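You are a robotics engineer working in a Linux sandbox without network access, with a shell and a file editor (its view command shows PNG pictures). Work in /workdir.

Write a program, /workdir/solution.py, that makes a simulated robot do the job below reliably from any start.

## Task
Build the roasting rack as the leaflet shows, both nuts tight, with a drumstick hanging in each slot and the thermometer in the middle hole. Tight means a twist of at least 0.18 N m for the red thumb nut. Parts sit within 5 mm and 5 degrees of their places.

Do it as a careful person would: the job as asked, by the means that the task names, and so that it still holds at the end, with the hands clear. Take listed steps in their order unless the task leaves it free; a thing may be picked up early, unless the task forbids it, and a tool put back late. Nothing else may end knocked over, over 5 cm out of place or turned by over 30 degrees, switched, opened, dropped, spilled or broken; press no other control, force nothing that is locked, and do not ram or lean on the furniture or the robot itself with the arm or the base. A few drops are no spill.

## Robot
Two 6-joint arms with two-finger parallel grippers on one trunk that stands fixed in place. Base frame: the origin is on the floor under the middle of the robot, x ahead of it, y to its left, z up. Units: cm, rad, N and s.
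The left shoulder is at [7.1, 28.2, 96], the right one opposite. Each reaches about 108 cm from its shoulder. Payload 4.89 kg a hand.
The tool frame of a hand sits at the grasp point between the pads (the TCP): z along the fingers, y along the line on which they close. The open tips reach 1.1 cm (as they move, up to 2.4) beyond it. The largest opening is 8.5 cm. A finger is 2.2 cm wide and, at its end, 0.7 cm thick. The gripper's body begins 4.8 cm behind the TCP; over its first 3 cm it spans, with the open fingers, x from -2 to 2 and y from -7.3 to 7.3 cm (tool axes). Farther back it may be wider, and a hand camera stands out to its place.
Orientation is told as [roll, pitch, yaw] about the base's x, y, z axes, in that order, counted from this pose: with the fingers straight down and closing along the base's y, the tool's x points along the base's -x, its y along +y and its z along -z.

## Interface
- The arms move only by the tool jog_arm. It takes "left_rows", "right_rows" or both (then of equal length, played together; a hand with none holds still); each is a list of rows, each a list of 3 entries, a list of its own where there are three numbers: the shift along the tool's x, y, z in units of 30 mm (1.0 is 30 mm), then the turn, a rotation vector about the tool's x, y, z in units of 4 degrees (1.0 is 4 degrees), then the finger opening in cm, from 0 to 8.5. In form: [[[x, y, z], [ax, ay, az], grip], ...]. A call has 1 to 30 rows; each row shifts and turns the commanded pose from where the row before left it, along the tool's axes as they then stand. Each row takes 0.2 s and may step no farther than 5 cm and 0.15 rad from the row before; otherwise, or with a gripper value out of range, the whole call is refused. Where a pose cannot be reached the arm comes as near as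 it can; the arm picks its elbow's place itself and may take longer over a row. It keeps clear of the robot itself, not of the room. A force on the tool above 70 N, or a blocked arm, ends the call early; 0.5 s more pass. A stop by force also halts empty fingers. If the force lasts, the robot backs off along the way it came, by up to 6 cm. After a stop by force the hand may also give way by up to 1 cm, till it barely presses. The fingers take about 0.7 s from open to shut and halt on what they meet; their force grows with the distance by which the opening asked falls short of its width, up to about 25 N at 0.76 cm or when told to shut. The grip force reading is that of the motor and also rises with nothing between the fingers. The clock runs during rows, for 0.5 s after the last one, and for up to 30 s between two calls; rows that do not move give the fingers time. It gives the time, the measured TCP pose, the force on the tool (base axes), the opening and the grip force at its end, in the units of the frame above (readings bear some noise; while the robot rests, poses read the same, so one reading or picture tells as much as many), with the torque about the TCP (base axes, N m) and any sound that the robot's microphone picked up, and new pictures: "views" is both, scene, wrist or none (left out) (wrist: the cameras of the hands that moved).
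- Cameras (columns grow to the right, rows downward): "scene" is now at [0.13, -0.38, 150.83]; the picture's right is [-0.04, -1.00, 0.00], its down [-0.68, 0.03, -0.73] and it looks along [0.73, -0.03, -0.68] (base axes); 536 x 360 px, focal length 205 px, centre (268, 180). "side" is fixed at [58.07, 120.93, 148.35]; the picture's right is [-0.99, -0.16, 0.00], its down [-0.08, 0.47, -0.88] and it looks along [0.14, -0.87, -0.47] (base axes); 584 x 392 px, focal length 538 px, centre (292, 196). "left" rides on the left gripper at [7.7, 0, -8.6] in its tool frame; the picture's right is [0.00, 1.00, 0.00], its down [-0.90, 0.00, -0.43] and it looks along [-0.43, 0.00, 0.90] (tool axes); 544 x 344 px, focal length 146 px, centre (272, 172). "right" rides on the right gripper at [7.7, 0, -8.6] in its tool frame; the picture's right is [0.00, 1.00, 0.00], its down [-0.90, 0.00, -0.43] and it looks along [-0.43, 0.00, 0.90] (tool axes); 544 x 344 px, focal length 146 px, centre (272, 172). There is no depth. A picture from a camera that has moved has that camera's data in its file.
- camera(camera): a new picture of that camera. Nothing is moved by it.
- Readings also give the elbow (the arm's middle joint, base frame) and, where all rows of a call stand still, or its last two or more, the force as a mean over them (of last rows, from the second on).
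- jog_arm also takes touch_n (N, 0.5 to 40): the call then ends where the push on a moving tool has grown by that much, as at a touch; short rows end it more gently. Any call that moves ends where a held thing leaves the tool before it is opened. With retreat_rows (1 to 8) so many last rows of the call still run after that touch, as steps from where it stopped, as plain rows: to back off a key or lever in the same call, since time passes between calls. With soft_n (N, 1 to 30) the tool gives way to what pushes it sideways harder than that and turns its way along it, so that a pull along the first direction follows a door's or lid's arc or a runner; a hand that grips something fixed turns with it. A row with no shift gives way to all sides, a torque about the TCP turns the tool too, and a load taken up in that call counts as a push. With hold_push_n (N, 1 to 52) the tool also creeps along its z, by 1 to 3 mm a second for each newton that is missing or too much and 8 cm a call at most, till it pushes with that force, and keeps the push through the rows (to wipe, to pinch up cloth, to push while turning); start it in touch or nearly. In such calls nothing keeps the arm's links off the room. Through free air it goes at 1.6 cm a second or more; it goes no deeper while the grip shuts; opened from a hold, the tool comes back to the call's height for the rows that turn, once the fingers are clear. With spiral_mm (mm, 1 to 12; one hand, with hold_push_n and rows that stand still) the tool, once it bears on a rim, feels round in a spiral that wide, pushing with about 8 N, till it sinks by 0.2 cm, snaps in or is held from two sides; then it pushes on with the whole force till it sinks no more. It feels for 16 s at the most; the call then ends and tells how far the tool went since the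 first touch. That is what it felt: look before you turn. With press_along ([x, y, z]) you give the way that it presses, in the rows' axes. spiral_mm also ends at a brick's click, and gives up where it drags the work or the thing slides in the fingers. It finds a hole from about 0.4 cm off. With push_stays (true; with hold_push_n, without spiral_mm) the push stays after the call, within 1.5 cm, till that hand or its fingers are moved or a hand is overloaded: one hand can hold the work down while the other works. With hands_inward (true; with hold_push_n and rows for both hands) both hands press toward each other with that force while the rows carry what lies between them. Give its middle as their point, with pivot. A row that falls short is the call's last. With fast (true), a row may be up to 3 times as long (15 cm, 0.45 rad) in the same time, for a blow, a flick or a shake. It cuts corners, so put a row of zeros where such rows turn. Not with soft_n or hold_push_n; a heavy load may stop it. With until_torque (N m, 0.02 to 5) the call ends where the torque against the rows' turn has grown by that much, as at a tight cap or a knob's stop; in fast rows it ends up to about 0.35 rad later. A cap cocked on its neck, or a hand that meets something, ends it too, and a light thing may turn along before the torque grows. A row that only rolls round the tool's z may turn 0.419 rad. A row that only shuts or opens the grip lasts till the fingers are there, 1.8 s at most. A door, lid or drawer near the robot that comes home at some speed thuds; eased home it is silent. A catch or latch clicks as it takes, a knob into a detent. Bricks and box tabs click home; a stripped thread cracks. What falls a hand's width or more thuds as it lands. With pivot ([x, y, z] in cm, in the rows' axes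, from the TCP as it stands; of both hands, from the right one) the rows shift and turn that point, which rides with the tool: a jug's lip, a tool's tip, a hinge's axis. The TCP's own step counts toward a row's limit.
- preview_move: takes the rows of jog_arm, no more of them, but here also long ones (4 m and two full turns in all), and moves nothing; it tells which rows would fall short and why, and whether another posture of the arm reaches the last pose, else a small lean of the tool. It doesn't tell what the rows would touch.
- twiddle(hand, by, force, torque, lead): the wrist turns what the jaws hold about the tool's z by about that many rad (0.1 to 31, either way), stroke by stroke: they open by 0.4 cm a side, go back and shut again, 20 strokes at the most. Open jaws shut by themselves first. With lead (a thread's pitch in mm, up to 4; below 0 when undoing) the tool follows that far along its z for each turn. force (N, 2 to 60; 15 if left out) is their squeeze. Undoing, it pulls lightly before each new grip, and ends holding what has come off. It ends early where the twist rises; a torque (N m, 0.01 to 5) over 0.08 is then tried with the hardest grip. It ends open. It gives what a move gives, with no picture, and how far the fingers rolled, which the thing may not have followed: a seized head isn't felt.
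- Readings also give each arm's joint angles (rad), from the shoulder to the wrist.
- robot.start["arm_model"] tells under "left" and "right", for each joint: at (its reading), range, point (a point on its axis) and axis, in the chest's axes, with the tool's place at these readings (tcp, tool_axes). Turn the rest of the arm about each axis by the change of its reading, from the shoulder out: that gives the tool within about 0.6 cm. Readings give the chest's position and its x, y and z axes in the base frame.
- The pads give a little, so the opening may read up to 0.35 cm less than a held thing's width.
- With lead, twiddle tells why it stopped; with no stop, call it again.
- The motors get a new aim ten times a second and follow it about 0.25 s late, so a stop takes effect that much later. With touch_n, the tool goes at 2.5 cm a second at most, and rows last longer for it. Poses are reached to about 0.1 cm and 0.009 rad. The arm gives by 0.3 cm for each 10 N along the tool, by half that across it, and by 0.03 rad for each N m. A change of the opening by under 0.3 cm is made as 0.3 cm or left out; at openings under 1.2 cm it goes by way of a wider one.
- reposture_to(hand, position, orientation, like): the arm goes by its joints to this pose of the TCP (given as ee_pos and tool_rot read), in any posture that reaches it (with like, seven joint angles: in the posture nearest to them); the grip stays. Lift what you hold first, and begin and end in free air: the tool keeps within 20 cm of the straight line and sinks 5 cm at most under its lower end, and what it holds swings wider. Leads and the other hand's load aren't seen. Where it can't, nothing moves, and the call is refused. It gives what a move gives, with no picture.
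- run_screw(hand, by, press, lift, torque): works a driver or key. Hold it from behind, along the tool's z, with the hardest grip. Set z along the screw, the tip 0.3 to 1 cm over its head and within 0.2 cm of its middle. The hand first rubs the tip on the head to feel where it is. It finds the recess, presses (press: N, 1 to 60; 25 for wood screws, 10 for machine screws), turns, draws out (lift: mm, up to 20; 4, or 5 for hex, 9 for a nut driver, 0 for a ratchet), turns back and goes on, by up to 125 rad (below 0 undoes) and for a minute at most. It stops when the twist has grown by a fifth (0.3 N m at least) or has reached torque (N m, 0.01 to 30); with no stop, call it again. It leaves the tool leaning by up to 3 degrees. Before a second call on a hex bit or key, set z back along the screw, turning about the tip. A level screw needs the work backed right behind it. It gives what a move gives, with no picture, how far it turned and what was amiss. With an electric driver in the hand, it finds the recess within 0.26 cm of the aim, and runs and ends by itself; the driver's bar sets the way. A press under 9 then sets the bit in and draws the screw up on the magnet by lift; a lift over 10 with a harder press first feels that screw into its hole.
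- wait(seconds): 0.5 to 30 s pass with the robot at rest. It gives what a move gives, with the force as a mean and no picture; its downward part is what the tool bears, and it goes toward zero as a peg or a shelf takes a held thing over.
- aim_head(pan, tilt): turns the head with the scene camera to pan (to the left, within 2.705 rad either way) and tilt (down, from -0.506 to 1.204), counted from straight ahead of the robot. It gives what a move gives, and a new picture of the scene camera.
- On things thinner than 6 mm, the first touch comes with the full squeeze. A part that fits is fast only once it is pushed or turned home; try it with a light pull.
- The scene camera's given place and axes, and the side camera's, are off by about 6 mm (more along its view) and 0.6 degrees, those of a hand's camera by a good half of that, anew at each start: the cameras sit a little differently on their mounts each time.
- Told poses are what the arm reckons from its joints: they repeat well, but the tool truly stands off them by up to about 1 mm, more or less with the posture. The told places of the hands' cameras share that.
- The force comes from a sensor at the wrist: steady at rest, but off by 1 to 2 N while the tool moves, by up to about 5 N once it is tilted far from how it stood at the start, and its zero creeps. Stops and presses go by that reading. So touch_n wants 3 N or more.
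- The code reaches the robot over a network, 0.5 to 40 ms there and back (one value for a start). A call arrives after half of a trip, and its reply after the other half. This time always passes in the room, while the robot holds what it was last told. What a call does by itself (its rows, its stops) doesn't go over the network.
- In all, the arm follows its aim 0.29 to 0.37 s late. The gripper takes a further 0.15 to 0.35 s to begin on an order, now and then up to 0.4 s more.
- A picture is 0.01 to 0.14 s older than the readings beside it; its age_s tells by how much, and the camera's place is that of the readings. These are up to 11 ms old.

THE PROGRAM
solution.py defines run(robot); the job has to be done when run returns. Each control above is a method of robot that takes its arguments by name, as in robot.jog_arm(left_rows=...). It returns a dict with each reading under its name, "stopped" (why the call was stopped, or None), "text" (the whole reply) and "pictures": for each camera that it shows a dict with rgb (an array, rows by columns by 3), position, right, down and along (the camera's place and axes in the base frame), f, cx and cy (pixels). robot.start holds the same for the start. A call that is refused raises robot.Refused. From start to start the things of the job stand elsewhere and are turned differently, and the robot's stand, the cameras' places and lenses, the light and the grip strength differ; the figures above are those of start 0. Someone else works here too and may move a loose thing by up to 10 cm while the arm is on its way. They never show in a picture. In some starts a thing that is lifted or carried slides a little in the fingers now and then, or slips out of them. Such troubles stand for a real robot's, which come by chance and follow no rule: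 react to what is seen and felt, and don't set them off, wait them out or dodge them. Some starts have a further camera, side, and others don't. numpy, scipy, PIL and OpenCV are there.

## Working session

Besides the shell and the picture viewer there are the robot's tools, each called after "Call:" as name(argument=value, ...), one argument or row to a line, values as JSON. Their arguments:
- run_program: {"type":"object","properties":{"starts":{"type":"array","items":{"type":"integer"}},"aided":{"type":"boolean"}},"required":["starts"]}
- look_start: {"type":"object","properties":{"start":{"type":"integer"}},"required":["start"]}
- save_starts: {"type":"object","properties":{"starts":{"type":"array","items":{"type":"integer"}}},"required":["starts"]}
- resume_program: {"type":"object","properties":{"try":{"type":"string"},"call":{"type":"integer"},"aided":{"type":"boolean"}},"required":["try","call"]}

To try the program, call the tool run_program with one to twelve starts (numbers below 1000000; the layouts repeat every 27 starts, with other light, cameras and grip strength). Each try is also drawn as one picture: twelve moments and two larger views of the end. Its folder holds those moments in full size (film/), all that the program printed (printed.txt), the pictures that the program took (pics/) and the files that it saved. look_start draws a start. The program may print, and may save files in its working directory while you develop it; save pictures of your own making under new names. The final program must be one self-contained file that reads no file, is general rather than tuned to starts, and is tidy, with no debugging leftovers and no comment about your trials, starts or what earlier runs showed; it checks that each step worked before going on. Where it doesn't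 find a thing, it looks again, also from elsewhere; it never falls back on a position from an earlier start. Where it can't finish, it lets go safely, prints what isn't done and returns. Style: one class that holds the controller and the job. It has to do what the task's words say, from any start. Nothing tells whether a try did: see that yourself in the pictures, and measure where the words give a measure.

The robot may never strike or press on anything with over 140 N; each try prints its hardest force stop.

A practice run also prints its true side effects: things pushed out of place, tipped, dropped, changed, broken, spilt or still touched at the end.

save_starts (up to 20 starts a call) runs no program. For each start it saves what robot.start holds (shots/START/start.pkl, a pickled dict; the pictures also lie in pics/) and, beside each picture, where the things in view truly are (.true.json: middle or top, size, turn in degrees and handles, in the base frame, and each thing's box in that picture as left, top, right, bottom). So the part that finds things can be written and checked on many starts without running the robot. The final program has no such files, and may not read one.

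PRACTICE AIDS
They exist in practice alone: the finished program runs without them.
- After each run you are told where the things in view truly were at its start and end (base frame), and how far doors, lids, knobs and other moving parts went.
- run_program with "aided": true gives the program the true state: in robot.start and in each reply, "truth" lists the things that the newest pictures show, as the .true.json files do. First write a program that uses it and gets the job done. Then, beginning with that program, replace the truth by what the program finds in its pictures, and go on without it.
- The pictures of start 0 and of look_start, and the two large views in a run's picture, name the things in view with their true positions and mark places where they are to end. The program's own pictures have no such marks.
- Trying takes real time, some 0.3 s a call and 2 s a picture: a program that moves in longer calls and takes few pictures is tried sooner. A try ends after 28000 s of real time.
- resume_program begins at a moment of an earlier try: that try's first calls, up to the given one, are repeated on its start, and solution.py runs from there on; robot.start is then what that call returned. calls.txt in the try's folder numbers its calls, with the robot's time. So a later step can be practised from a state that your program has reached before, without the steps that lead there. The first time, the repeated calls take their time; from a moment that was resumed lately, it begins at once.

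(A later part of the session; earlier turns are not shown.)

```bash
cd /workdir && sed -n 330,900p src/f_job.py
```

```text
        for self.pan.shape in (pan_outline, sockets_outline):
            mount = mount @ fit([self.pan], views, (4, 4, 3, 3, 2, 2, 1.4, 1, 1, 0.7, 0.7), MOUNT)
        if self.pan.support < 0.45 or apart(mount, frame()) > 1.7:
            return False
        self.mount[hand] = mount
        return True

    def take_stock(self):
        """Finds the whole kit, and where the hands' cameras truly sit."""
        self.find_pan()
        for hand in SIDE:
            for back in (0, 3, 6):
                own = self.overview(hand, back)
                if self.calibrate(hand, own):
                    break
            else:
                raise LookupError(f"the {hand} camera does not make out the pan")
            self.survey += own
        self.find_kit(self.survey)
        for nut in self.parts("nut"):
            if not self.identify(nut):
                self.find_again(nut)

    def find_kit(self, views):
        self.measure(views, (self.pan, (1, 1, 1, 0, 0, 2)))
        level = self.pan.pose @ frame(BOARD_LEVEL * Z)
        boards = self.search("board", views, [frame(axes=level[:3, :3])], [at(level)], play=LEVEL, span=8)
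        if not boards:
            raise LookupError("the board was not found")
        self.board = boards[0]
        self.things += [self.board, thing("stands", "stands", self.board.pose), self.pan]
        self.things += [thing(hand + " socket", "socket", self.pan.pose @ frame(side * POST_SPAN * Y))
                        for hand, side in SIDE.items()]
        for item in self.things[2:]:
            item.seated = True
        self.things += self.search_board("tray", views, [frame()], play=LEVEL, count=2)
        for kind, count in KIT:
            self.find_parts(kind, count, views)

    def find_parts(self, kind, count, views):
        how = KINDS[kind]
        parts = self.search_board(kind, views, how.stowed, how.stands, count=count)
        if len(parts) < count:
            views = views + self.overview("left", 6) + self.overview("right", 6)
            parts = self.search_board(kind, views, how.stowed, how.stands, count=count)
        if len(parts) < count:
            parts = self.search_board(kind, views, how.stowed + how.fallen, play=LOOSE, count=count)
        if len(parts) < count:
            raise LookupError(f"{len(parts)} of {count} {kind}s were found")
        self.things += parts

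    def parts(self, kind):
        return [item for item in self.things if item.kind == kind]

    def watch(self, hand, points, part, across):
        """Brings a hand's camera to where it sees the points of a part well, and across the given directions."""
        middle = np.mean(points, 0)
        ways = grid((-5, 55, 20), (-90, 90, 15), (16, 36, 4), (-35, 35, 35))
        poses = np.array([self.tool(hand)] + [sighting(middle, aim(tilt, heading), distance, right)
                                              for tilt, heading, distance, right in ways])
        poses = poses[self.room(hand, poses, self.opening[hand]) > MARGIN + 0.1]
        solids, costs = np.vstack([self.solids(part), self.arm_solids(OTHER[hand])]), []
        for pose in poses:
            camera = pose @ CAMERA
            sight, seen = middle - at(camera), at(inv(camera), points)
            framed = (np.abs(seen[:, 0]) < 1.5 * seen[:, 2]) & (np.abs(seen[:, 1] / seen[:, 2] + 0.42) < 0.6)
            alike = max([(unit(sight) @ unit(direction)) ** 2 for direction in across], default=0)
            missed = np.mean(hidden(at(camera), points, solids) | ~framed)
            costs.append(norm(sight) / 6 + 5 * alike + 2 * abs(unit(sight)[2] + 0.5) + 10 * missed
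                         + apart(pose, self.tool(hand)) / 40)
        for k in np.argsort(costs)[:8]:
            legs = self.route(hand, poses[k])
            if legs is not None:
                return self.follow(hand, legs, 1.0)
        raise RuntimeError(f"the {hand} hand has no place to watch from")

    def look_round(self, part):
        """Views of a part from three sides, close by."""
        hand, views = "left" if part.pose[1, 3] > 0 else "right", []
        self.park(OTHER[hand])
        for _ in range(3):
            with contextlib.suppress(RuntimeError):
                self.watch(hand, middle_of(part) + np.vstack([np.eye(3), -np.eye(3)[:2]]), part,
                           [middle_of(part) - at(view.pose) for view in views])
            views.append(self.look(hand))
        return views

    def identify(self, part):
        """Makes out from close by which way round a loose part lies; tells whether it shows."""
        how, part.lost = KINDS[part.kind], False
        views, blockers = self.look_round(part), self.solids(part)
        reverse = part.pose @ frame(how.middle, turn(Y, 180)) @ frame(-how.middle)
        guesses = [(pose, TURNED, 0.04) for pose in how.stowed + how.fallen]
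        merits = []
        for pose, play, bonus in guesses + [(part.pose, LOOSE, 0), (reverse, LOOSE, 0)]:
            guess = fitted(part.kind, shifted(pose, middle_of(part) - at(pose, how.middle)), views, play, blockers)
            guess = fitted(part.kind, guess.pose, views, play, blockers)
            if part.kind == "nut":
                bonus += filling(views, guess) + shading(views, guess.pose)
            merits.append((guess.support + 0.03 * (lean(pose) < 1) + bonus, guess))
        best = max(merits, key=lambda merit: merit[0])[1]
        part.pose, part.support = best.pose, best.support
        part.lost = best.support < how.seen or not is_plausible(part, views, blockers)
        return not part.lost

    def find_again(self, part):
        """Looks for a part that is not where it was: first on that side of the board, then all over."""
        how, views, was, part.lost = KINDS[part.kind], [], at(part.pose), True
        for back, hand in itertools.product((0, 8), sorted(SIDE, key=lambda h: SIDE[h] * (at(self.pan.pose) - was)[1])):
            views = views[-7:] + self.overview(hand, back)
            found = self.search_board(part.kind, views, how.stowed, how.stands)
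            if not any(guess.support > 0.5 for guess in found):
                found += self.search_fallen(part.kind, views)
            for guess in sorted(found, key=lambda guess: -guess.support)[:2]:
                part.pose = guess.pose
                if self.identify(part):
                    if part.kind == "post" and lean(part.pose) > 30:
                        part.pose = toppled_from(part.pose, was)
                    return
        raise LookupError(f"the {part.name} was not found again")

    # Taking and leaving

    def easiest(self, hand, part, poses, grasp, gap, entry, back):
        """The easiest way to have this grasp on a part at one of the poses, which it enters or leaves by entry."""
        poses = variants(part.kind, poses)
        tools = poses @ grasp
        outside = tools.copy()
        outside[:, :3, 3] += entry
        stages = tools, outside, backed(tools, back)
        room = np.min([self.room(hand, stage, gap, part, other_arm=False) for stage in stages], 0)
        spare, roll = np.min([posture(hand, stage)[0] for stage in stages], 0), posture(hand, tools)[1]
        leans, slope = np.array([lean(pose) for pose in poses]), np.abs(tools[:, 1, 2])
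        cost = (np.interp(room, (-0.4, 0, 0.15, 1.5), (20, 3, 1.35, 0)) + np.maximum(2 - spare, 0) / 2
                + 0.2 * np.abs(roll) + 2 * slope + leans / 5)
        if part.kind == "drumstick":
            cost += 20 * np.maximum(ASKEW - slope, 0) * (leans > 60)
        cost += 1.5 * hidden(at(poses[0], KINDS[part.kind].middle), (stages[2] @ CAMERA)[:, :3, 3], self.solids(part))
        cost += sum(norm(tools - way.tool, axis=(1, 2)) < 1 for way in part.tried if way.hand == hand)
        if self.held[hand]:
            cost += np.array([apart(tool, self.tool(hand)) for tool in outside]) / 10
        cost[room < -0.4] = np.inf
        best = cost.argmin()
        return Record(cost=cost[best] - leans.min() / 5, hand=hand, tool=tools[best], pose=poses[best])

    def ways(self, part, poses, gap, entry, back=6.5, relays=True):
        """The easiest way for each hand and grasp."""
        how, ways = KINDS[part.kind], []
        for (rank, grasp), hand in itertools.product(enumerate(how.grasps + how.relays * relays), SIDE):
            way = self.easiest(hand, part, poses, grasp, gap, entry, back)
            way.cost += 0.25 * min(rank, 6)
            ways.append(way)
        return ways

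    def resting_places(self, part):
        """Poses on the board with free room round them, the nearest first."""
        if part.kind == "rail":
            return [self.board.pose @ frame(RAIL_REST)]
        spots = grid((-BOARD[0] + 3.5, BOARD[0] - 3, 2.5), (-36, 36, 4), 0)
        poses = np.array([self.board.pose @ shifted(rest, spot) for spot in spots for rest in KINDS[part.kind].rests])
        poses = poses[clearance(carried(as_balls(SOLIDS[part.kind]), poses), self.solids(part, self.board)) > 2.5]
        return sorted(poses, key=lambda pose: norm(at(pose) - at(part.pose)) + lean(pose))

    def options(self, part, seat, regrasps):
        """The ways to take a part for a seat, each with its whole cost and the stop where it gets a new grasp."""
        how = KINDS[part.kind]
        onward = [way.cost for way in self.ways(part, seat.poses(), how.release, seat.entry, 2.4, relays=False)]
        onward = np.r_[onward, np.full(len(SIDE) * len(how.relays), np.inf)]
        stops = [None] * len(onward)
        rests = self.resting_places(part) if regrasps else []
        at_rests = np.array([[way.cost for way in self.ways(part, [rest], how.opening, how.lift * Z)]
                             for rest in rests])
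        for _ in range(regrasps if rests else 0):
            detours = 3 + norm(np.array(rests)[:, :3, 3] - at(part.pose), axis=1) / 20
            via = at_rests + ((at_rests + onward).min(1) + detours)[:, None]
            for k in np.flatnonzero(via.min(0) < onward):
                onward[k], stops[k] = via[:, k].min(), rests[via[:, k].argmin()]
        same_side = np.sign(seat.final()[1, 3] - self.pan.pose[1, 3]) * part.pose[1, 3] / 30
        return [Record(cost=take.cost + cost - same_side, part=part, take=take, stop=stop)
                for take, cost, stop in zip(self.ways(part, [part.pose], how.opening, how.lift * Z), onward, stops)]

    def plan(self, seat):
        """Which part to take for a seat, and how."""
        loose = [part for part in self.parts(seat.kind) if not part.seated]
        for regrasps, affordable in ((0, 7), (3, np.inf)):
            options = [option for part in loose for option in self.options(part, seat, regrasps)
                       if option.cost < affordable]
            if options:
                return min(options, key=lambda option: option.cost)
        for part in loose:
            part.lost = True
        raise RuntimeError(f"no {seat.kind} can be taken to its place")

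    def fetch(self, seat):
        """Takes up a part for a seat, and tells with which hand."""
        for _ in range(10):
            for part in self.parts(seat.kind):
                if part.lost:
                    self.find_again(part)
            plan = self.plan(seat)
            plan.part.tried.append(plan.take)
            if self.take(plan.take.hand, plan.part, inv(plan.part.pose) @ plan.take.tool):
                if plan.stop is None:
                    return plan.take.hand
                self.put_down(plan.take.hand, plan.stop)
        raise LookupError(f"no {seat.kind} could be taken")

    def take(self, hand, part, grasp):
        """Looks twice on the way in, then grips and lifts; tells False if the part was not where expected."""
        how = KINDS[part.kind]
        self.opening[hand] = how.opening
        for distance, allowed in ((6.5, 1.5), (3.5, 0.4)):
            before = middle_of(part)
            self.go(hand, backed(part.pose @ grasp, distance), 0.3)
            view, standing = self.look(hand), part.kind in ("post", "thermometer") and lean(part.pose) < 10
            if not hidden(at(view.pose), before[None], self.solids(part))[0]:
                shows = self.measure([view], (part, STANDING if standing else RESTING), least=how.seen)
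                part.lost = not (shows and (part.support > 0.45 or is_plausible(part, [view], self.solids(part))))
            if part.lost or norm(middle_of(part) - before) > allowed:
                return False
        goal = part.pose @ grasp
        self.move(hand, backed(goal, 3), within=0.3)
        self.feel(hand, goal, 5, 0.5)
        if apart(self.tool(hand), goal) < 0.7:
            self.close_on(hand, part)
        if self.is_empty(hand) or abs(self.gap(hand) - how.width) > 0.7:
            self.set_jaws(hand, how.opening)
            self.move(hand, backed(self.tool(hand), 4))
            part.lost = True
            return False
        miss = at(inv(self.tool(hand)), at(goal)) * (1, 0, 1)
        spin = min(variants(part.kind, [frame()]), key=lambda spin: abs((grasp[:3, 1] @ spin[:3, 1]) - 1))
        self.held[hand], part.grip, part.tried = part, frame(miss) @ inv(grasp) @ spin, []
        self.move(hand, shifted(self.tool(hand), how.lift * Z), 0.7)
        self.make_up_slide(hand)
        return True

    def holds_post(self, hand):
        """Whether the hand holds a post upright."""
        part = self.held[hand]
        return part is not None and part.kind == "post" and lean(part.pose) < 30

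    def make_up_slide(self, hand, *cameras):
        """Lifts a held post by as much as it has slid down in the fingers; tells whether it had.

        Its foot is where the edges of its sides end.
        """
        post, heights, slid = self.held[hand], np.arange(5, -7, -0.2), False
        for _ in range(4 if self.holds_post(hand) else 0):
            views = [self.look(camera) for camera in (hand, *cameras)]
            rates = rate(views, shaft_outline, post.pose, heights[:, None] * post.pose[:3, 2])
            foot = heights[np.cumsum(rates - 0.35).argmax()]
            if abs(foot) < 0.9 or not 9.8 < at(inv(post.grip))[2] - foot < 18:
                break
            post.grip, slid = post.grip @ frame(foot * Z), True
            self.move(hand, shifted(self.tool(hand), max(-foot, 0) * Z), 0.7)
        return slid

    def close_on(self, hand, part):
        """Shuts the jaws: fully on a rigid part, and just firmly enough on a drumstick, by a short last stroke."""
        if part.kind != "drumstick":
            return self.set_jaws(hand, 0)
        opening = SOFT_GRIP
        for _ in range(3):
            for slack in (0.7, 0.32, 0):
                self.set_jaws(hand, opening + slack)
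            force = self.reading[hand + "_grasp_force"]
            if 2.6 < force < 7 or (force < 7 and opening == LEAST_GRIP):
                return
            opening = max(opening + np.clip((force - 4.4) / 35, -0.06, 0.06), LEAST_GRIP)

    def release(self, hand, part):
        self.held[hand], part.grip = None, None
        self.set_jaws(hand, KINDS[part.kind].release)
        self.move(hand, backed(self.tool(hand), 5))

    def tool_for(self, hand, poses, entry):
        """The pose of the tool that has the held part at one of these poses."""
        part = self.held[hand]
        way = self.easiest(hand, part, poses, inv(part.grip), KINDS[part.kind].release, entry, 2.4)
        if way.cost == np.inf:
            raise RuntimeError(f"the {part.name} cannot be brought to its place as it is held")
        return way.tool

    def put_down(self, hand, rest):
        part = self.held[hand]
        goal = self.tool_for(hand, [rest], 3 * Z)
        self.go(hand, shifted(goal, 2 * Z), 0.3)
        self.feel(hand, shifted(goal, -0.5 * Z), 4, 0.15)
        self.release(hand, part)
        part.pose = matched(part, rest)

    # Fitting a part to its seat

    def move_rack(self, motion):
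        for item in self.things:
            if item.seated:
                item.pose = motion @ item.pose

    def across_posts(self):
        """The pose of a rail that lies on the posts."""
        tops = [at(post.pose, (POST_SHOULDER + RAIL_THICKNESS) * Z) for post in self.parts("post")]
        right, left = sorted(tops, key=lambda top: top[1])
        return frame((left + right) / 2, turn(Z, np.degrees(np.arctan2(right[0] - left[0], left[1] - right[1]))))

    def track_rack(self, views, *but):
        """Follows the rack, which may slide on the board, by its rail."""
        rail = self.parts("rail")[0]
        rail.pose = self.across_posts()
        rail.pose[2, 3] = self.pan.pose[2, 3] + RAIL_LEVEL
        poses = [frame(axes=turn(Z, a) @ rail.pose[:3, :3]) for a in np.arange(-2, 2.1, 0.5)]
        for found in self.search("rail", views, poses, [at(rail.pose)], rail, *but, play=LEVEL, span=1.0):
            self.move_rack(found.pose @ inv(rail.pose))

    def find_rack(self):
        """Looks for the rack afresh, by its pan, in case it has been moved far."""
        views = self.overview("left") + self.overview("right")
        poses = [frame(axes=turn(Z, a) @ self.pan.pose[:3, :3]) for a in range(-15, 16, 3)]
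        spots = at(self.pan.pose) + grid((-9, 9, 6), (-9, 9, 6), 0)
        for found in self.search("pan", views, poses, spots, self.pan, *self.parts("socket"), play=LEVEL):
            if apart(found.pose, self.pan.pose) > 0.8:
                self.move_rack(found.pose @ inv(self.pan.pose))

    def observe(self, cameras, part, play, supports):
        """Measures a part together with the things that are to bear it; tells whether all of them show."""
        views = [self.look(camera) for camera in cameras]
        if self.parts("rail")[0].seated:
            self.track_rack(views, part)
        if part.kind == "drumstick" and part.grip is not None:
            pivoted = [part.pose @ inv(part.grip) @ frame(axes=turn(Y, a)) @ part.grip for a in range(-24, 25, 4)]
            part.pose = max(pivoted, key=lambda pose: rate(views, part.shape, pose)[0])
        return self.measure(views, (part, play), *((item, BUILT[item.kind]) for item in supports),
                            least=SEEN if part.grip is None else KINDS[part.kind].seen_held)

    def align(self, hand, seat):
        """Brings the held part just before its seat, while the cameras see the two together.

        Returns the pose of the tool that has it seated.
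        """
        part = self.held[hand]
        self.go(hand, shifted(self.tool_for(hand, seat.poses(), seat.entry), seat.entry + seat.standoff), 0.3)
        self.bring_watcher(hand, part, seat, Y if part.kind == "drumstick" else None)
        self.make_up_slide(hand, OTHER[hand])
        for attempt in range(4):
            supports = [] if attempt and part.kind == "rail" else seat.supports
            if not self.observe(self.cameras(hand, seat), part, KINDS[part.kind].in_hand, supports):
                raise RuntimeError(f"the {part.name} or its place does not show")
            goal = self.tool_for(hand, seat.poses(), seat.entry)
            if attempt and apart(self.tool(hand), shifted(goal, seat.entry)) < 0.4:
                break
            self.move(hand, shifted(goal, seat.entry), 0.7, 0.3)
        return goal

    def cameras(self, hand, seat):
        return [hand, OTHER[hand]] if len(seat.points()) else [hand]

    def bring_watcher(self, hand, part, seat, across=None):
        """Has the other hand watch a seat across a direction, else across the working hand's sight."""
        if OTHER[hand] in self.cameras(hand, seat):
            self.opening[OTHER[hand]] = 2.0
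            sight = seat.points()[0] - at(self.tool(hand) @ CAMERA)
            self.watch(OTHER[hand], seat.points(), part, [sight if across is None else across])

    def hops(self):
        """Offsets at which to try a hole: its measured place first, then ever farther round about it."""
        for count in range(6):
            self.hop = turn(Z, 137) @ self.hop
            yield np.sqrt(count) * self.hop

    def push_home(self, hand, seat, goal):
        """Lowers the held part till it bears, and lets it go; short of its seat, it hops and tries again."""
        part = self.held[hand]
        force, slack = {"post": (10, 1.8), "rail": (6, 0.35), "thermometer": (4, 3.5)}[part.kind]
        for hop in self.hops():
            self.move(hand, shifted(goal, hop + seat.entry - 0.2 * Z), 0.5, 0.3)
            self.feel(hand, shifted(goal, hop - 0.3 * Z), force, 0.15)
            if self.tool(hand)[2, 3] - goal[2, 3] < slack:
                return self.release(hand, part)
        self.move(hand, shifted(goal, seat.entry), 0.5)
        raise RuntimeError(f"the {part.name} did not go in")

    def start_nut(self, hand, seat, goal):
        self.park(OTHER[hand])
        for hop in self.hops():
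            self.move(hand, shifted(goal, hop + seat.entry - 0.2 * Z), 0.5, 0.3)
            if self.start_thread(hand, shifted(goal, hop)):
                return
            self.move(hand, shifted(self.tool(hand), 0.6 * Z), 0.3)
        raise RuntimeError(f"the {self.held[hand].name} did not catch its thread")

    def start_thread(self, hand, goal):
        """Sets the nut on its stud and turns it on; a light pull then tells whether it has caught."""
        nut = self.held[hand]
        free = self.force(hand)
        self.feel(hand, shifted(goal, -0.8 * Z), 4, 0.1)
        forth = min(ROLL_LIMIT - 0.3 - posture(hand, self.tool(hand)[None])[1][0], 3.5)
        back = min(forth - 2.5, 0)
        rolls = np.r_[np.arange(0, back, -0.14), np.arange(back, forth, 0.14)]
        self.jog(hand, [nut.pose @ frame(axes=turn(Z, -np.degrees(r))) @ inv(nut.grip) for r in rolls], hold_push_n=4)
        down = self.tool(hand)
        self.jog(hand, between(down, shifted(down, 0.5 * Z), 0.1, 0.1))
        if (free - self.force(hand))[2] < 1.2:
            return False
        self.move(hand, down, 0.1, 0.1)
        return True

    def tighten(self, hand, nut, seat):
        """Runs a nut down its thread, till it lies on the rail and stands the torque."""
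        self.held[hand], nut.grip, rolled = None, None, 0
        for _ in range(7):
            stopped = self.call("twiddle", hand=hand, by=31, force=15, torque=TIGHT, lead=1.0) or ""
            rolled += self.reading["fingers rolled"]
            if "torque asked" in stopped or "nothing" in stopped:
                break
        nut.pose, nut.seated, nut.lost = seat.final(), "torque asked" in stopped, "torque asked" not in stopped
        self.set_jaws(hand, KINDS["nut"].release)
        self.move(hand, shifted(self.tool(hand), 3 * Z))
        if nut.seated and rolled < 15:
            raise LookupError(f"the {nut.name} jams before it is down")
        self.track_rack([self.look(hand)], nut)

    def hang(self, hand, seat, goal):
        """Slides a drumstick into its slot; it may pivot in the soft grip, so a look tells if it went in."""
        drumstick, aside = self.held[hand], (0, 0.25, -0.25)[seat.misses % 3] * Y
        self.move(hand, shifted(goal, aside + seat.entry), 0.5, 0.3)
        self.feel(hand, shifted(goal, aside + Z + 0.2 * X), 5, 0.3)
        self.observe(SIDE, drumstick, KINDS["drumstick"].in_hand, [])
        neck = at(inv(seat.final()) @ drumstick.pose, KNUCKLE[0][0] * Z)
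        if neck[0] < -0.9:
            seat.misses += 1
            self.move(hand, shifted(goal, seat.entry), 0.5)
            raise RuntimeError(f"the {drumstick.name} did not go into its slot")
        self.feel(hand, shifted(goal, aside - 0.2 * Z), 3, 0.12)
        self.release(hand, drumstick)

    def nudge(self, hand, drumstick, seat):
        """Pushes a hanging drumstick by its knuckle, with shut fingers, to the end of its slot."""
        axes = self.tool(hand)[:3, :3]
        edge = finger_reach(0) * axes[:, 2] + 1.1 * axes[:, 0]
        self.set_jaws(hand, 0)
        for _ in range(3):
            goal = frame(at(seat.final(), (-1.4, 0, KNUCKLE[0][0] + 0.35)) - edge, axes)
            self.go(hand, shifted(goal, -3.5 * X), 0.3)
            self.feel(hand, goal, 3, 0.25)
            self.move(hand, shifted(goal, -3.5 * X), 0.7)
            if self.inspect(hand, drumstick, seat) or drumstick.lost:
                return
        print(f"Not quite home: {seat.name} hangs short of the slot's end.")
        drumstick.seated = True

    def inspect(self, hand, part, seat):
        """Looks whether the part which was just let go sits in its place."""
        part.pose, part.lost = matched(part, seat.final()), False
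        with contextlib.suppress(RuntimeError):
            self.bring_watcher(hand, part, seat)
        if not self.observe(self.cameras(hand, seat), part, LET_GO, []):
            part.lost = not self.measure(self.look_round(part), (part, LET_GO))
        final = seat.final()
        miss = at(inv(final), middle_of(part)) - KINDS[part.kind].middle
        if not part.lost and norm(miss) < 0.6 and lean(inv(final) @ part.pose) < 6:
            part.pose, part.seated = shifted(part.pose, -miss[2] * Z), True
        return part.seated

    def place(self, hand, seat):
        """Fits the held part and checks it; one that slips out at its seat may have dropped into it."""
        part = self.held[hand]
        try:
            seat.fit(hand, seat, self.align(hand, seat))
        except RuntimeError:
            if not part.lost or part.kind == "nut" or norm(at(part.pose) - at(seat.final())) > 10:
                raise
            self.release(hand, part)
        seat.check(hand, part, seat)
        if not part.seated:
            raise RuntimeError(f"the {part.name} does not sit in its place")

    def install(self, seat):
        """Gets a part into a seat, going at it anew when something goes wrong."""
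        for attempt in range(7):
            try:
                if attempt in (2, 4):
                    self.empty_hands()
                    self.find_rack()
                holding = [hand for hand in SIDE if self.held[hand]]
                return self.place(holding[0] if holding else self.fetch(seat), seat)
            except RuntimeError as trouble:
                print(f"Trouble with {seat.name}: {trouble}.")
        raise RuntimeError(f"{seat.name} failed again and again")

    def empty_hands(self):
        """Puts what a hand holds down on the board, at the nearest place that it can get to."""
        for hand, part in self.held.items():
            for height, rest in itertools.product((0, 2), self.resting_places(part) if part else []):
                with contextlib.suppress(RuntimeError):
                    if self.held[hand]:
                        self.put_down(hand, shifted(rest, height * Z))
                        part.lost = True

    def stand_clear(self):
        self.empty_hands()
        for hand in SIDE:
            with contextlib.suppress(RuntimeError):
                self.park(hand)

    # The job

    def seats(self):
        """The places to fill, in the leaflet's order.

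        Each tells the part's final pose, the poses to bring it to, the way back out from there,
        the points that have to be seen, the things that bear it, and the steps that fit and check it.
        """
        pan, rail = self.pan, self.parts("rail")[0]

        def seat(name, kind, base, supports, entry, standoff, points, poses=(frame(),), final=frame(),
                 fit=self.push_home, check=self.inspect):
            return Record(name=name, kind=kind, supports=supports, entry=entry, standoff=standoff, fit=fit,
                          check=check, misses=0, points=lambda: at(base(), points),
                          poses=lambda: [base() @ pose for pose in poses], final=lambda: base() @ final)

        def on(item, point):
            return lambda: frame(at(item.pose, point), levelled(pan.pose)[:3, :3])

        def leaning(*angles):
            return [frame(axes=turn(Y, angle)) for angle in angles]

        for socket in self.parts("socket")[::-1]:
            yield seat("the post in the " + socket.name, "post", on(socket, -SOCKET_DEPTH * Z), [socket],
                       entry=3.9 * Z, standoff=2.6 * Z, points=(3.3 * Z, 4.0 * Z, 6.5 * Z))
        yield seat("the rail", "rail", self.across_posts, self.parts("post"),
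                   entry=1.7 * Z, standoff=0.5 * Z - 6 * X, points=np.zeros((0, 3)))
        for hand, side in reversed(SIDE.items()):
            yield seat(f"the {hand} nut", "nut", on(rail, (0, side * POST_SPAN, STUD)), [rail],
                       entry=0.8 * Z, standoff=0.8 * Z, points=(0.2 * Z, 2.4 * Z), poses=leaning(0, -1.5, -3, -4.5),
                       final=frame(-STUD * Z), fit=self.start_nut, check=self.tighten)
        neck = frame(-KNUCKLE[0][0] * Z)
        for slot in (2, 1, 0, 3, 4, 5):
            yield seat(f"the drumstick in slot {slot + 1}", "drumstick", on(rail, (SLOT_END - 0.62, SLOTS[slot], 0)),
                       [rail], entry=Z - 4 * X, standoff=-X, points=(0.2 * Z, -3 * X + 1.3 * Z),
                       poses=[pose @ neck for pose in leaning(*range(0, 16, 3))], final=neck,
                       fit=self.hang, check=self.nudge)
        yield seat("the thermometer", "thermometer", on(rail, PROBE_HOLE), [rail],
                   entry=7.4 * Z, standoff=1.2 * Z, points=(0.2 * Z, 1.2 * Z))

    def build(self):
        undone, seats = ["the whole rack"], []
        try:
            self.take_stock()
            seats = self.seats()
            for seat in seats:
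                undone = [seat.name]
                self.install(seat)
            print("The rack is built.")
        except (RuntimeError, LookupError) as trouble:
            print(f"Stopped, as {trouble}. Not done: {', '.join(undone + [seat.name for seat in seats])}.")
        self.stand_clear()


def run(robot):
    RackBuilder(robot).build()
```

```bash
cd /workdir && cat src/e_handling.py && cat tools/devtail.py && cat tools/d.sh && cat tools/st.py && cat tools/resume.py && cat tools/mv.py
```

```text
def grasp(point, tilt, spin=0, depth=0.0, side=0.0):
    """The tool's pose in a part's axes, with the point so deep and so far aside between the pads."""
    return frame(point, aim(tilt, 0, spin)) @ frame((-side * np.cos(np.radians(spin)), 0, -depth))


def lying(middle, height, pitch=0, step=15):
    """Poses of a part on its side, with the given point of its axis at this height."""
    return [frame(height * Z, turn(Z, a) @ turn(Y, 90 - pitch)) @ frame(-middle * Z) for a in range(0, 360, step)]


# How far a pose may be off before a look, along and about its axes.

FIXED = (0, 0, 0, 0, 0, 0)
LEVEL = (1, 1, 0, 0, 0, 2)
RESTING = (1, 1, 0.03, 0.3, 0.3, 5)
TURNED = (1, 1, 1, 0.3, 0.3, 12)
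LOOSE = (1.5, 1.5, 1.5, 12, 12, 12)
STANDING = (0.04, 0.1, 0.02, 0.3, 0.3, 1)
LET_GO = (0.4, 0.4, 0.4, 3, 3, 2)
BUILT = {"socket": (0.3, 0.3, 0.03, 0, 0, 0), "post": (0.12, 0.12, 0, 0.4, 0.4, 0.5),
         "rail": (0.1, 0.1, 0.05, 0.1, 0.3, 0.3)}
MOUNT = (0.4, 0.4, 0.6, 0.4, 0.4, 0.4)

SEEN = 0.25                         # the least support of a thing that is there
MARGIN, ARM_MARGIN = 2.5, 6.0       # kept on the way, to things and between the arms
PARK = {hand: frame((55, 45 * side, 115), aim()) for hand, side in SIDE.items()}
SOFT_GRIP, LEAST_GRIP = 4.03, 3.94  # the openings between which a drumstick is held without harm
ASKEW = 0.2                         # the slope of the jaws that meets a lying drumstick at its widest
TIGHT = 0.28                        # N m, with some to spare over what the nuts need

# How each kind of part is handled:
#   width, opening, release   its width in the jaws, and their opening to take it and to let it go
#   lift, repeat, middle      the lift that frees it, the angle by which it repeats about its z, its middle
#   in_hand                   its play between the pads, in the tool's axes
#   seen, seen_held           its least support where it lies, and in the hand
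#   stands, hue               where the board holds it, or else the colour to seek it by
#   grasps, relays            those that serve to fit it, the best first, and those that only serve to move it
#   stowed, fallen, rests     its poses over the board: in the kit, after a fall, and when put aside

KINDS = {
    "post": Record(
        width=1.4, opening=3.8, release=3.0, lift=7.0, repeat=90, middle=8.8 * Z,
        in_hand=(0.5, 0.1, 0.5, 0.4, 3, 0.4), seen=SEEN, seen_held=SEEN / 2, stands=POST_HOLES, hue=None,
        grasps=[grasp(10.2 * Z, 55)] + [grasp(9.5 * Z, 55, spin, 2.5) for spin in (0, 180)],
        relays=[grasp(z * Z, tilt, 0, 2.1) for z in (2, 5.5, 11, 14.5) for tilt in (70, 110)],
        stowed=[frame()], fallen=lying(8.8, 1.0, step=10), rests=lying(8.8, 0.7, step=90)),
    "rail": Record(
        width=4.24, opening=4.8, release=4.8, lift=3.0, repeat=360, middle=0 * Z,
        in_hand=(0.5, 0.1, 0.5, 0.4, 4, 0.4), seen=SEEN, seen_held=SEEN / 2, stands=[RAIL_REST], hue=None,
        grasps=[grasp((-3.05, y, 1.25), 40, 180) for y in (0, -5.64, 5.64)],
        relays=[], stowed=[frame()], fallen=[frame(2.5 * Z, turn(Z, a)) for a in range(-30, 31, 3)], rests=[]),
    "nut": Record(
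        width=2.55, opening=4.4, release=3.8, lift=3.0, repeat=15, middle=0.8 * Z,
        in_hand=(0.2, 0.1, 0.3, 0.4, 1.2, 0.4), seen=0.18, seen_held=0.22, stands=None, hue=(-0.25, 0.25),
        grasps=[grasp(2.65 * Z, 0)],
        relays=[grasp(0.8 * Z, tilt, spin, 2.1, 0.35 * np.sign(90 - tilt))
                for tilt in (25, 45, 135, 155) for spin in (0, 180)] + [grasp(-0.9 * Z, 180)],
        stowed=[frame()] + lying(0.8, 1.3, step=30),
        fallen=[frame(NUT_HEIGHT * Z, turn(Y, 180))] + lying(0.8, 1.15, 35, step=30),
        rests=[frame(), frame(NUT_HEIGHT * Z, turn(Y, 180))] + lying(0.8, NUT_RADIUS, step=90)),
    "drumstick": Record(
        width=4.2, opening=5.5, release=4.8, lift=4.0, repeat=6, middle=-1.5 * Z,
        in_hand=(0.5, 0.1, 0.5, 0.4, 5, 0.4), seen=SEEN, seen_held=SEEN / 2, stands=None, hue=(0.13, 0.5),
        grasps=[grasp(-2.3 * Z, tilt, 0, 1.3) for tilt in (70, 76, 82)],
        relays=[grasp(-2.3 * Z, tilt, spin, 0.9) for tilt in (95, 115) for spin in (0, 180)],
        stowed=lying(0, 2.5, step=180), fallen=lying(-3, 2.4, -7), rests=lying(-3, 2.15, step=90)),
    "thermometer": Record(
        width=4.16, opening=6.0, release=5.0, lift=8.0, repeat=15, middle=0.65 * Z,
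        in_hand=(0.5, 0.1, 0.5, 0.4, 3, 0.4), seen=SEEN, seen_held=SEEN / 2, stands=[PROBE_REST], hue=None,
        grasps=[grasp(0.2 * Z, 35, 0, 2.2, 1.0)],
        relays=[grasp(0.65 * Z, 125, spin, 2.2) for spin in (0, 180)],
        stowed=[frame()], fallen=[frame(DIAL_HEIGHT * Z, turn(Y, 180))] + lying(0, 2.1, 16),
        rests=lying(0, 2.1, 16, step=90)),
}
KIT = (("rail", 1), ("post", 2), ("thermometer", 1), ("drumstick", 6), ("nut", 2))


def thing(name, kind, pose):
    return Record(name=name, kind=kind, pose=pose, shape=OUTLINES.get(kind), play=FIXED, hinge=frame(),
                  blockers=None, support=0.0, grip=None, seated=False, lost=False, tried=[])


def middle_of(part):
    return at(part.pose, KINDS[part.kind].middle if part.kind in KINDS else 0 * Z)


def fitted(kind, pose, views, play, blockers):
    """A thing of this kind, fitted to the views from this pose on."""
    item = thing(kind, kind, pose)
    item.play, item.blockers, item.hinge = play, blockers, inv(pose) @ frame(middle_of(item))
    fit([item], views)
    return item


def nearest(views, point):
    return sorted(views, key=lambda view: norm(at(view.pose) - point))[:6]


def has_colour(part, views, solids, share):
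    """Whether at least this share of what shows round the middle of a part's body is of its colour."""
    points = at(part.pose, SOLIDS[part.kind][0, :3]) + 0.5 * np.vstack([np.eye(3), -np.eye(3)])
    votes = [coloured(view, project(view, points)[0], KINDS[part.kind].hue) & ~hidden(at(view.pose), points, solids)
             for view in nearest(views, points[0])]
    tinted, free = np.sum(votes, (0, 2))
    return tinted > share * free


def is_plausible(part, views, solids):
    """Whether a part could be where it seems: clear of other things, and of its own colour."""
    if clearance(np.r_[middle_of(part), 0][None], solids) < 0.3:
        return False
    sunk_in = clearance(as_balls(placed(SOLIDS[part.kind], part.pose)), solids) < -0.7
    if sunk_in and lean(part.pose) > 30 and len(views) > 1:
        return False
    return not KINDS[part.kind].hue or has_colour(part, views, solids, 0.4)


def toppled_from(pose, spot):
    """A lying post's ends look much alike; its foot is the one nearer to where it stood."""
    reverse = pose @ frame(POST_SHOULDER * Z, turn(Y, 180))
    return min(pose, reverse, key=lambda pose: norm((at(pose) - spot)[:2]))


def variants(kind, poses):
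    """All poses that look the same as these, by the part's symmetry."""
    spins = [frame(axes=turn(Z, a)) for a in range(0, 360, KINDS[kind].repeat)]
    return np.array([pose @ spin for pose in poses for spin in spins])


def matched(part, pose):
    """That variant of the pose which is nearest to the part's own."""
    return min(variants(part.kind, [pose]), key=lambda variant: apart(variant, part.pose))


def apart(a, b):
    """A measure of the way between two poses, in cm."""
    return norm(at(a) - at(b)) + 12 * norm(swing(a, b))


def backed(pose, distance):
    return pose @ frame(-distance * Z)


def straight(hand, start, end, step, angle=0.12):
    """The straight way for this hand, turning the long way round where the wrist's stop demands it."""
    poses = between(start, end, step, angle)
    rolls = posture(hand, np.concatenate([start[None], poses]))[1]
    windings = int(round((rolls[-1] - np.unwrap(rolls)[-1]) / (2 * np.pi)))
    return between(start, end, step, angle, windings) if windings else poses
# ---- dev wrapper ----
import pickle, time, traceback, copy
np.set_printoptions(precision=2,suppress=True,linewidth=170)
TRUE={'post':('post',8.8),'rail':('rail',None),'nut':('nut',.8),'drumstick':('drum',0),'thermometer':('thermo',-2.75),'pan':('pan',None),'socket':('pan',None),'tray':('tray',None)}
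DEV=Record(truth=[],log=[],out=[],views=[],job=None,t0=time.time(),depth=0)
def say(*a):
    DEV.out.append('%6.1f '%DEV.job.reading['time']+'  '*DEV.depth+' '.join(str(x) for x in a))
def centre_of(t):
    return at(t.pose,{'post':(0,0,8.8),'rail':(-.12,0,-.2),'nut':(0,0,.8),'thermometer':(0,0,-2.75),'pan':(.27,0,-1.8),'socket':(.27,-18.62*SIDE.get(t.name[:-7],0),-1.8),'tray':(0,0,.95)}.get(t.kind,(0,0,0)))
def versus(t,truth=None):
    truth=DEV.truth if truth is None else truth
    c=centre_of(t); s='%s sup %.2f at %s lean %.1f'%(t.name,t.support,c,lean(t.pose))
    T=[u for u in truth if t.kind in TRUE and TRUE[t.kind][0] in u['name']]
    if T:
        u=min(T,key=lambda u:norm(u['centre']-c)); s+='/%s E%s'%(u['tilt'],c-u['centre'])
    return s
class Proxy:
    def __init__(s,r): s.r=r; s.start=r.start; s.Refused=r.Refused; s.n=0
    def __getattr__(s,k):
        def f(**a):
            r=getattr(s.r,k)(**a); s.n+=1
            if k=='twiddle': say('twiddle',r[a['hand']+'_ee_pos'],r['stopped'])
            elif k=='camera':
                new=r.get('truth') or []
                DEV.last=r['pictures'][a['camera']]; DEV.new=new
                DEV.truth=new+[u for u in DEV.truth if not any(u['name']==w['name'] and norm(np.subtract(u['centre'],w['centre']))<2.5 for w in new)]
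            elif r['stopped'] and 'as much as was asked' not in r['stopped']: say('#%d'%s.n,k,'STOP',r['stopped'][:110])
            return r
        return f
_look=RackBuilder.look
def look(self,camera):
    v=_look(self,camera); v.id=len(DEV.views)
    DEV.views.append(dict(png=cv2.imencode('.png',DEV.last['rgb'])[1],free=np.packbits(v.free>0),shape=v.free.shape,f=v.f,centre=v.centre,pose=v.pose,other_arm=v.other_arm,camera=camera,truth=DEV.new,time=self.reading['time'],call=self.robot.n,told={k:x for k,x in DEV.last.items() if k!='rgb'},
        tool=self.tool(camera) if camera in SIDE else None,gap=self.gap(camera) if camera in SIDE else None))
    return v
RackBuilder.look=look
_cal=RackBuilder.calibrate
def cal(self,hand,views):
    r=_cal(self,hand,views)
    for v in views: DEV.views[v.id]['pose']=v.pose
    return r
RackBuilder.calibrate=cal
def snap(t): return dict(name=t.name,kind=t.kind,pose=t.pose.copy(),shape=getattr(t.shape,'__name__',None),play=t.play,hinge=t.hinge,blockers=t.blockers,support=t.support)
_measure=RackBuilder.measure
def measure(self,views,*wanted,**kw):
    before=[w[0].pose.copy() for w in wanted]; r=_measure(self,views,*wanted,**kw)
    truth=[u for v in views for u in DEV.views[v.id]['truth']]
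    for w,b in zip(wanted,before): say('M%d'%len(DEV.log),versus(w[0],truth),'mv %.2f'%norm(at(b)-at(w[0].pose)))
    DEV.log.append(dict(views=[v.id for v in views],before=before,after=[snap(w[0]) for w in wanted]))
    return r
RackBuilder.measure=measure
_search=RackBuilder.search
def search(self,kind,views,*a,**kw):
    t=time.time(); r=_search(self,kind,views,*a,**kw); truth=[u for v in views for u in DEV.views[v.id]['truth']]
    if kw.get('span')==1.5 or len(views)==1 and kind!='rail': return r
    if kw.get('span')!=1 or not r: say('search',kind,'%.1fs'%(time.time()-t),len(r))
    for x in r: say('S%d'%len(DEV.log),versus(x,truth))
    DEV.log.append(dict(views=[v.id for v in views],before=[x.pose for x in r],after=[snap(x) for x in r]))
    return r
RackBuilder.search=search
_sf=RackBuilder.search_fallen
def sf(self,kind,views):
    t=time.time(); r=_sf(self,kind,views); truth=[u for v in views for u in DEV.views[v.id]['truth']]
    say('F%d fallen'%len(DEV.log),kind,'%.1fs'%(time.time()-t),len(r))
    for x in sorted(r,key=lambda x:-x.support)[:3]: say('  ',versus(x,truth))
    DEV.log.append(dict(views=[v.id for v in views],before=[x.pose for x in r],after=[snap(x) for x in r],fallen=kind,things=[dict(snap(t),lost=t.lost,seated=t.seated) for t in self.things],survey=[v.id for v in self.survey]))
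    return r
RackBuilder.search_fallen=sf
def trace(name,show=lambda s,a,r:''):
    if not hasattr(RackBuilder,name): return
    f=getattr(RackBuilder,name)
    def g(self,*a,**k):
        say('#%d'%self.robot.n,name,*[x if isinstance(x,str) else x.name for x in a if isinstance(x,str) or hasattr(x,'name')]); DEV.depth+=1
        try: r=f(self,*a,**k)
        except (RuntimeError,LookupError) as e:
            if not getattr(e,'told',0):
                name!='put_down' and say('!!!',e if type(e) in (RuntimeError,LookupError) else traceback.format_exc()); e.told=1; DEV.bad=getattr(DEV,'bad',0)+(name!='put_down')
                if DEV.bad>25: raise Exception('dev: too many troubles')
            raise
        finally: DEV.depth-=1
        t=show(self,a,r)
        if t: say('  ->',t)
        return r
    setattr(RackBuilder,name,g)
def hs(s,h): 
    r=s.reading; return 'p %s F %s T %s gap %s/%s'%(r[h+'_ee_pos'],r[h+'_wrist_force'],r[h+'_torque'],r[h+'_finger_gap'],r[h+'_grasp_force'])
def rv(T): return np.r_[T[:3,3],np.degrees(Rotation.from_matrix(T[:3,:3]).as_rotvec())]
trace('find_pan',lambda s,a,r:versus(s.pan))
trace('calibrate',lambda s,a,r:'%s views %d pan %s'%(rv(s.mount[a[0]]),len(a[1]),at(s.pan.pose)))
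trace('feel',lambda s,a,r:'%s short %s %s'%(r,at(a[1])-at(s.tool(a[0])),hs(s,a[0])))
trace('tighten',lambda s,a,r:hs(s,a[0]))
trace('force',lambda s,a,r:str(r))
_sj=RackBuilder.set_jaws
def sj(s,h,o):
    _sj(s,h,o)
    if 3.5<o<4.3 and o!=3.8: say('jaws %.2f gap %s/%s'%(o,s.gap(h),s.reading[h+'_grasp_force']))
RackBuilder.set_jaws=sj
_inst=RackBuilder.install
def inst(s,seat):
    s.call('wait',seconds=.5); DEV.snaps[seat.name]=dict(call=s.robot.n,things=[dict(name=t.name,kind=t.kind,pose=t.pose.tolist(),seated=t.seated) for t in s.things],mount={h:m.tolist() for h,m in s.mount.items()},opening=dict(s.opening))
    return _inst(s,seat)
RackBuilder.install=inst; DEV.snaps={}
def peek(s,h,tag):
    s.robot.camera(camera=OTHER[h]); T=DEV.new or []; c=at(s.tool(h))
    d=min([u for u in T if 'drum' in u['name']],key=lambda u:abs(u['centre'][1]-c[1])+abs(u['centre'][2]-88),default=None); r=[u['centre'] for u in T if 'rail' in u['name']]
    if d and r: say('peek',tag,np.subtract(d['centre'],r[0]),'tilt',d['tilt'],'rail',r[0])
def peeked(name):
    f=getattr(RackBuilder,name)
    def g(s,h,*a,**k):
        p=s.held[h]; on=name=='nudge' or (p and p.kind=='drumstick' and lean(p.pose)<30)
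        if on and name=='release': peek(s,h,'held')
        r=f(s,h,*a,**k)
        if on: peek(s,h,name)
        return r
    setattr(RackBuilder,name,g)
trace('close_on',lambda s,a,r:hs(s,a[0]))
for n in 'take_stock install take find_again put_down align release start_thread inspect find_rack nudge empty_hands'.split(): trace(n)
_ms=RackBuilder.make_up_slide
def ms(s,h,*a):
    r=_ms(s,h,*a)
    if r: say('SLID grasp',at(inv(s.held[h].grip)))
    return r
RackBuilder.make_up_slide=ms
_lr=RackBuilder.look_round
def lr(s,p): DEV.round=_lr(s,p); DEV.before=p.pose.copy(); return DEV.round
RackBuilder.look_round=lr
def shown(s,a,r):
    DEV.log.append(dict(views=[v.id for v in DEV.round],before=[DEV.before],after=[dict(snap(a[0]),blockers=s.solids(a[0]))],identify=1))
    return 'I%d %s %s axis %s'%(len(DEV.log)-1,r,versus(a[0],[u for v in DEV.round for u in DEV.views[v.id]['truth']]),a[0].pose[:3,2])
trace('identify',shown)
def run(robot):
    DEV.job=job=RackBuilder(Proxy(robot))
    try: (globals().get('dev_main') or RackBuilder.build)(job)
    except Exception: DEV.out.append(traceback.format_exc()); print(traceback.format_exc()[-200:])
    pickle.dump(dict(snaps=DEV.snaps,views=DEV.views,log=DEV.log,things=[snap(t) for t in job.things],mount=job.mount),open('log.pkl','wb'))
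    open('dev.txt','w').write('\n'.join(DEV.out)+'\n')
    print('real %.0f s, robot %.0f s, views %d'%(time.time()-DEV.t0,job.reading['time'],len(DEV.views)))
    for l in DEV.out:
        if 0: print(l[:140])
#!/bin/bash
# d.sh run [from-pattern] [lines]
sed -n "/${2:-install}/,\$p" /workdir/runs/$1/dev.txt | head -${3:-400} | cut -c1-170 | sed 's/  */ /g; s/\[ /[/g; s/ \]/]/g' | grep -v '#[0-9]* \(feel\|close_on\|release\|inspect\|force\|nudge\|align\)'
import re,glob,sys
for f in sorted(sum([glob.glob('/workdir/runs/%s_*/dev.txt'%r) for r in sys.argv[1:]],[])):
    t=open(f).read(); out=[]
    for blk in re.split(r'(?=^ *[\d.]+ #\d+ install )',t,flags=re.M)[1:]:
        name=blk.split('\n')[0].split('install ')[1]
        if 'nut' in name: out.append('n%d'%blk.count('start_thread'))
        if 'drum' in name:
            pre=re.split(r'#\d+ feel',blk.split(' align ')[-1])[0] if ' align ' in blk else ''
            E=lambda k:[[float(x) for x in m.split()] for m in re.findall(r'M\d+ %s.*E\[([^\]]*)\]'%k,pre)]
            if E('rail') and E('drum'): out.append('%s:%+.2f'%(name[-1],E('rail')[-1][1]-E('drum')[-1][1]))
    print(f.split('/')[3],' '.join(out))
"resume.py RUN 'seat name' [last seat name]: builds a dev solution that goes on from that seat; prints the call number"
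import pickle,sys,subprocess
S=pickle.load(open('/workdir/runs/%s/log.pkl'%sys.argv[1],'rb'))['snaps']; name=[k for k in S if sys.argv[2] in k][0]; s=S[name]
open('/tmp/res.py','w').write('''
def dev_main(job):
    s=%r
    job.mount={h:np.array(m) for h,m in s['mount'].items()}; job.opening=s['opening']
    for t in s['things']:
        x=thing(t['name'],t['kind'],np.array(t['pose'])); x.seated=t['seated']; job.things.append(x)
    job.pan,job.board=job.parts('pan')[0],job.parts('board')[0]
    seats=job.seats
    def rest():
        on=False
        for seat in seats():
            on=on or seat.name==%r
            if on: yield seat
            if on and %r in seat.name: return
    job.seats=rest; job.take_stock=lambda:None; job.build()
'''%(s,name,(sys.argv[3:] or ['none'])[0]))
subprocess.run(['python','/workdir/tools/build.py','dev','/tmp/res.py']); print(name,'call',s['call'])
"mv.py run size M.. [full] [nodots] [only=k]: overlays of logged measurements into v/a.png"
exec(open('/workdir/tools/off.py').read())
L=load(sys.argv[1]); ims=[]; o=[a for a in sys.argv[3:] if not a.isdigit()]; n=0
only=[int(a[5:]) for a in o if a.startswith('only=')]
for m in [a for a in sys.argv[3:] if a.isdigit()]:
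    e=L['log'][int(m)]; P=[unsnap(s) for k,s in enumerate(e['after']) if not only or k in only]; n=max(n,len(e['views']))
    for i in e['views']: ims.append(overlay(mk(L['views'][i]),P,int(sys.argv[2]),(0,0,544,344) if 'full' in o else None,dots='nodots' not in o))
save('/workdir/v/a.png',ims,max(1,1150//int(sys.argv[2])))
```

```bash
cd /workdir && ls runs | tail -50; grep -n "did not go into" -B12 -A3 runs/042_start188/dev.txt | cut -c1-220 | head -120
```

```text
033_start155
033_start5
034_start136
034_start138
034_start143
034_start144
034_start145
034_start146
034_start156
034_start157
035_start136
035_start145
036_start145
037_start145
038_start145
038_start146
038_start162
038_start164
038_start166
038_start168
038_start175
038_start177
039_start113
039_start115
039_start117
039_start145
040_start115
040_start145
040_start179
040_start181
040_start185
040_start186
040_start187
040_start188
041_start200
041_start201
041_start202
041_start203
041_start204
041_start205
041_start206
041_start207
042_start181
042_start188
042_start190
042_start191
042_start194
042_start202
042_start203
042_start206
```

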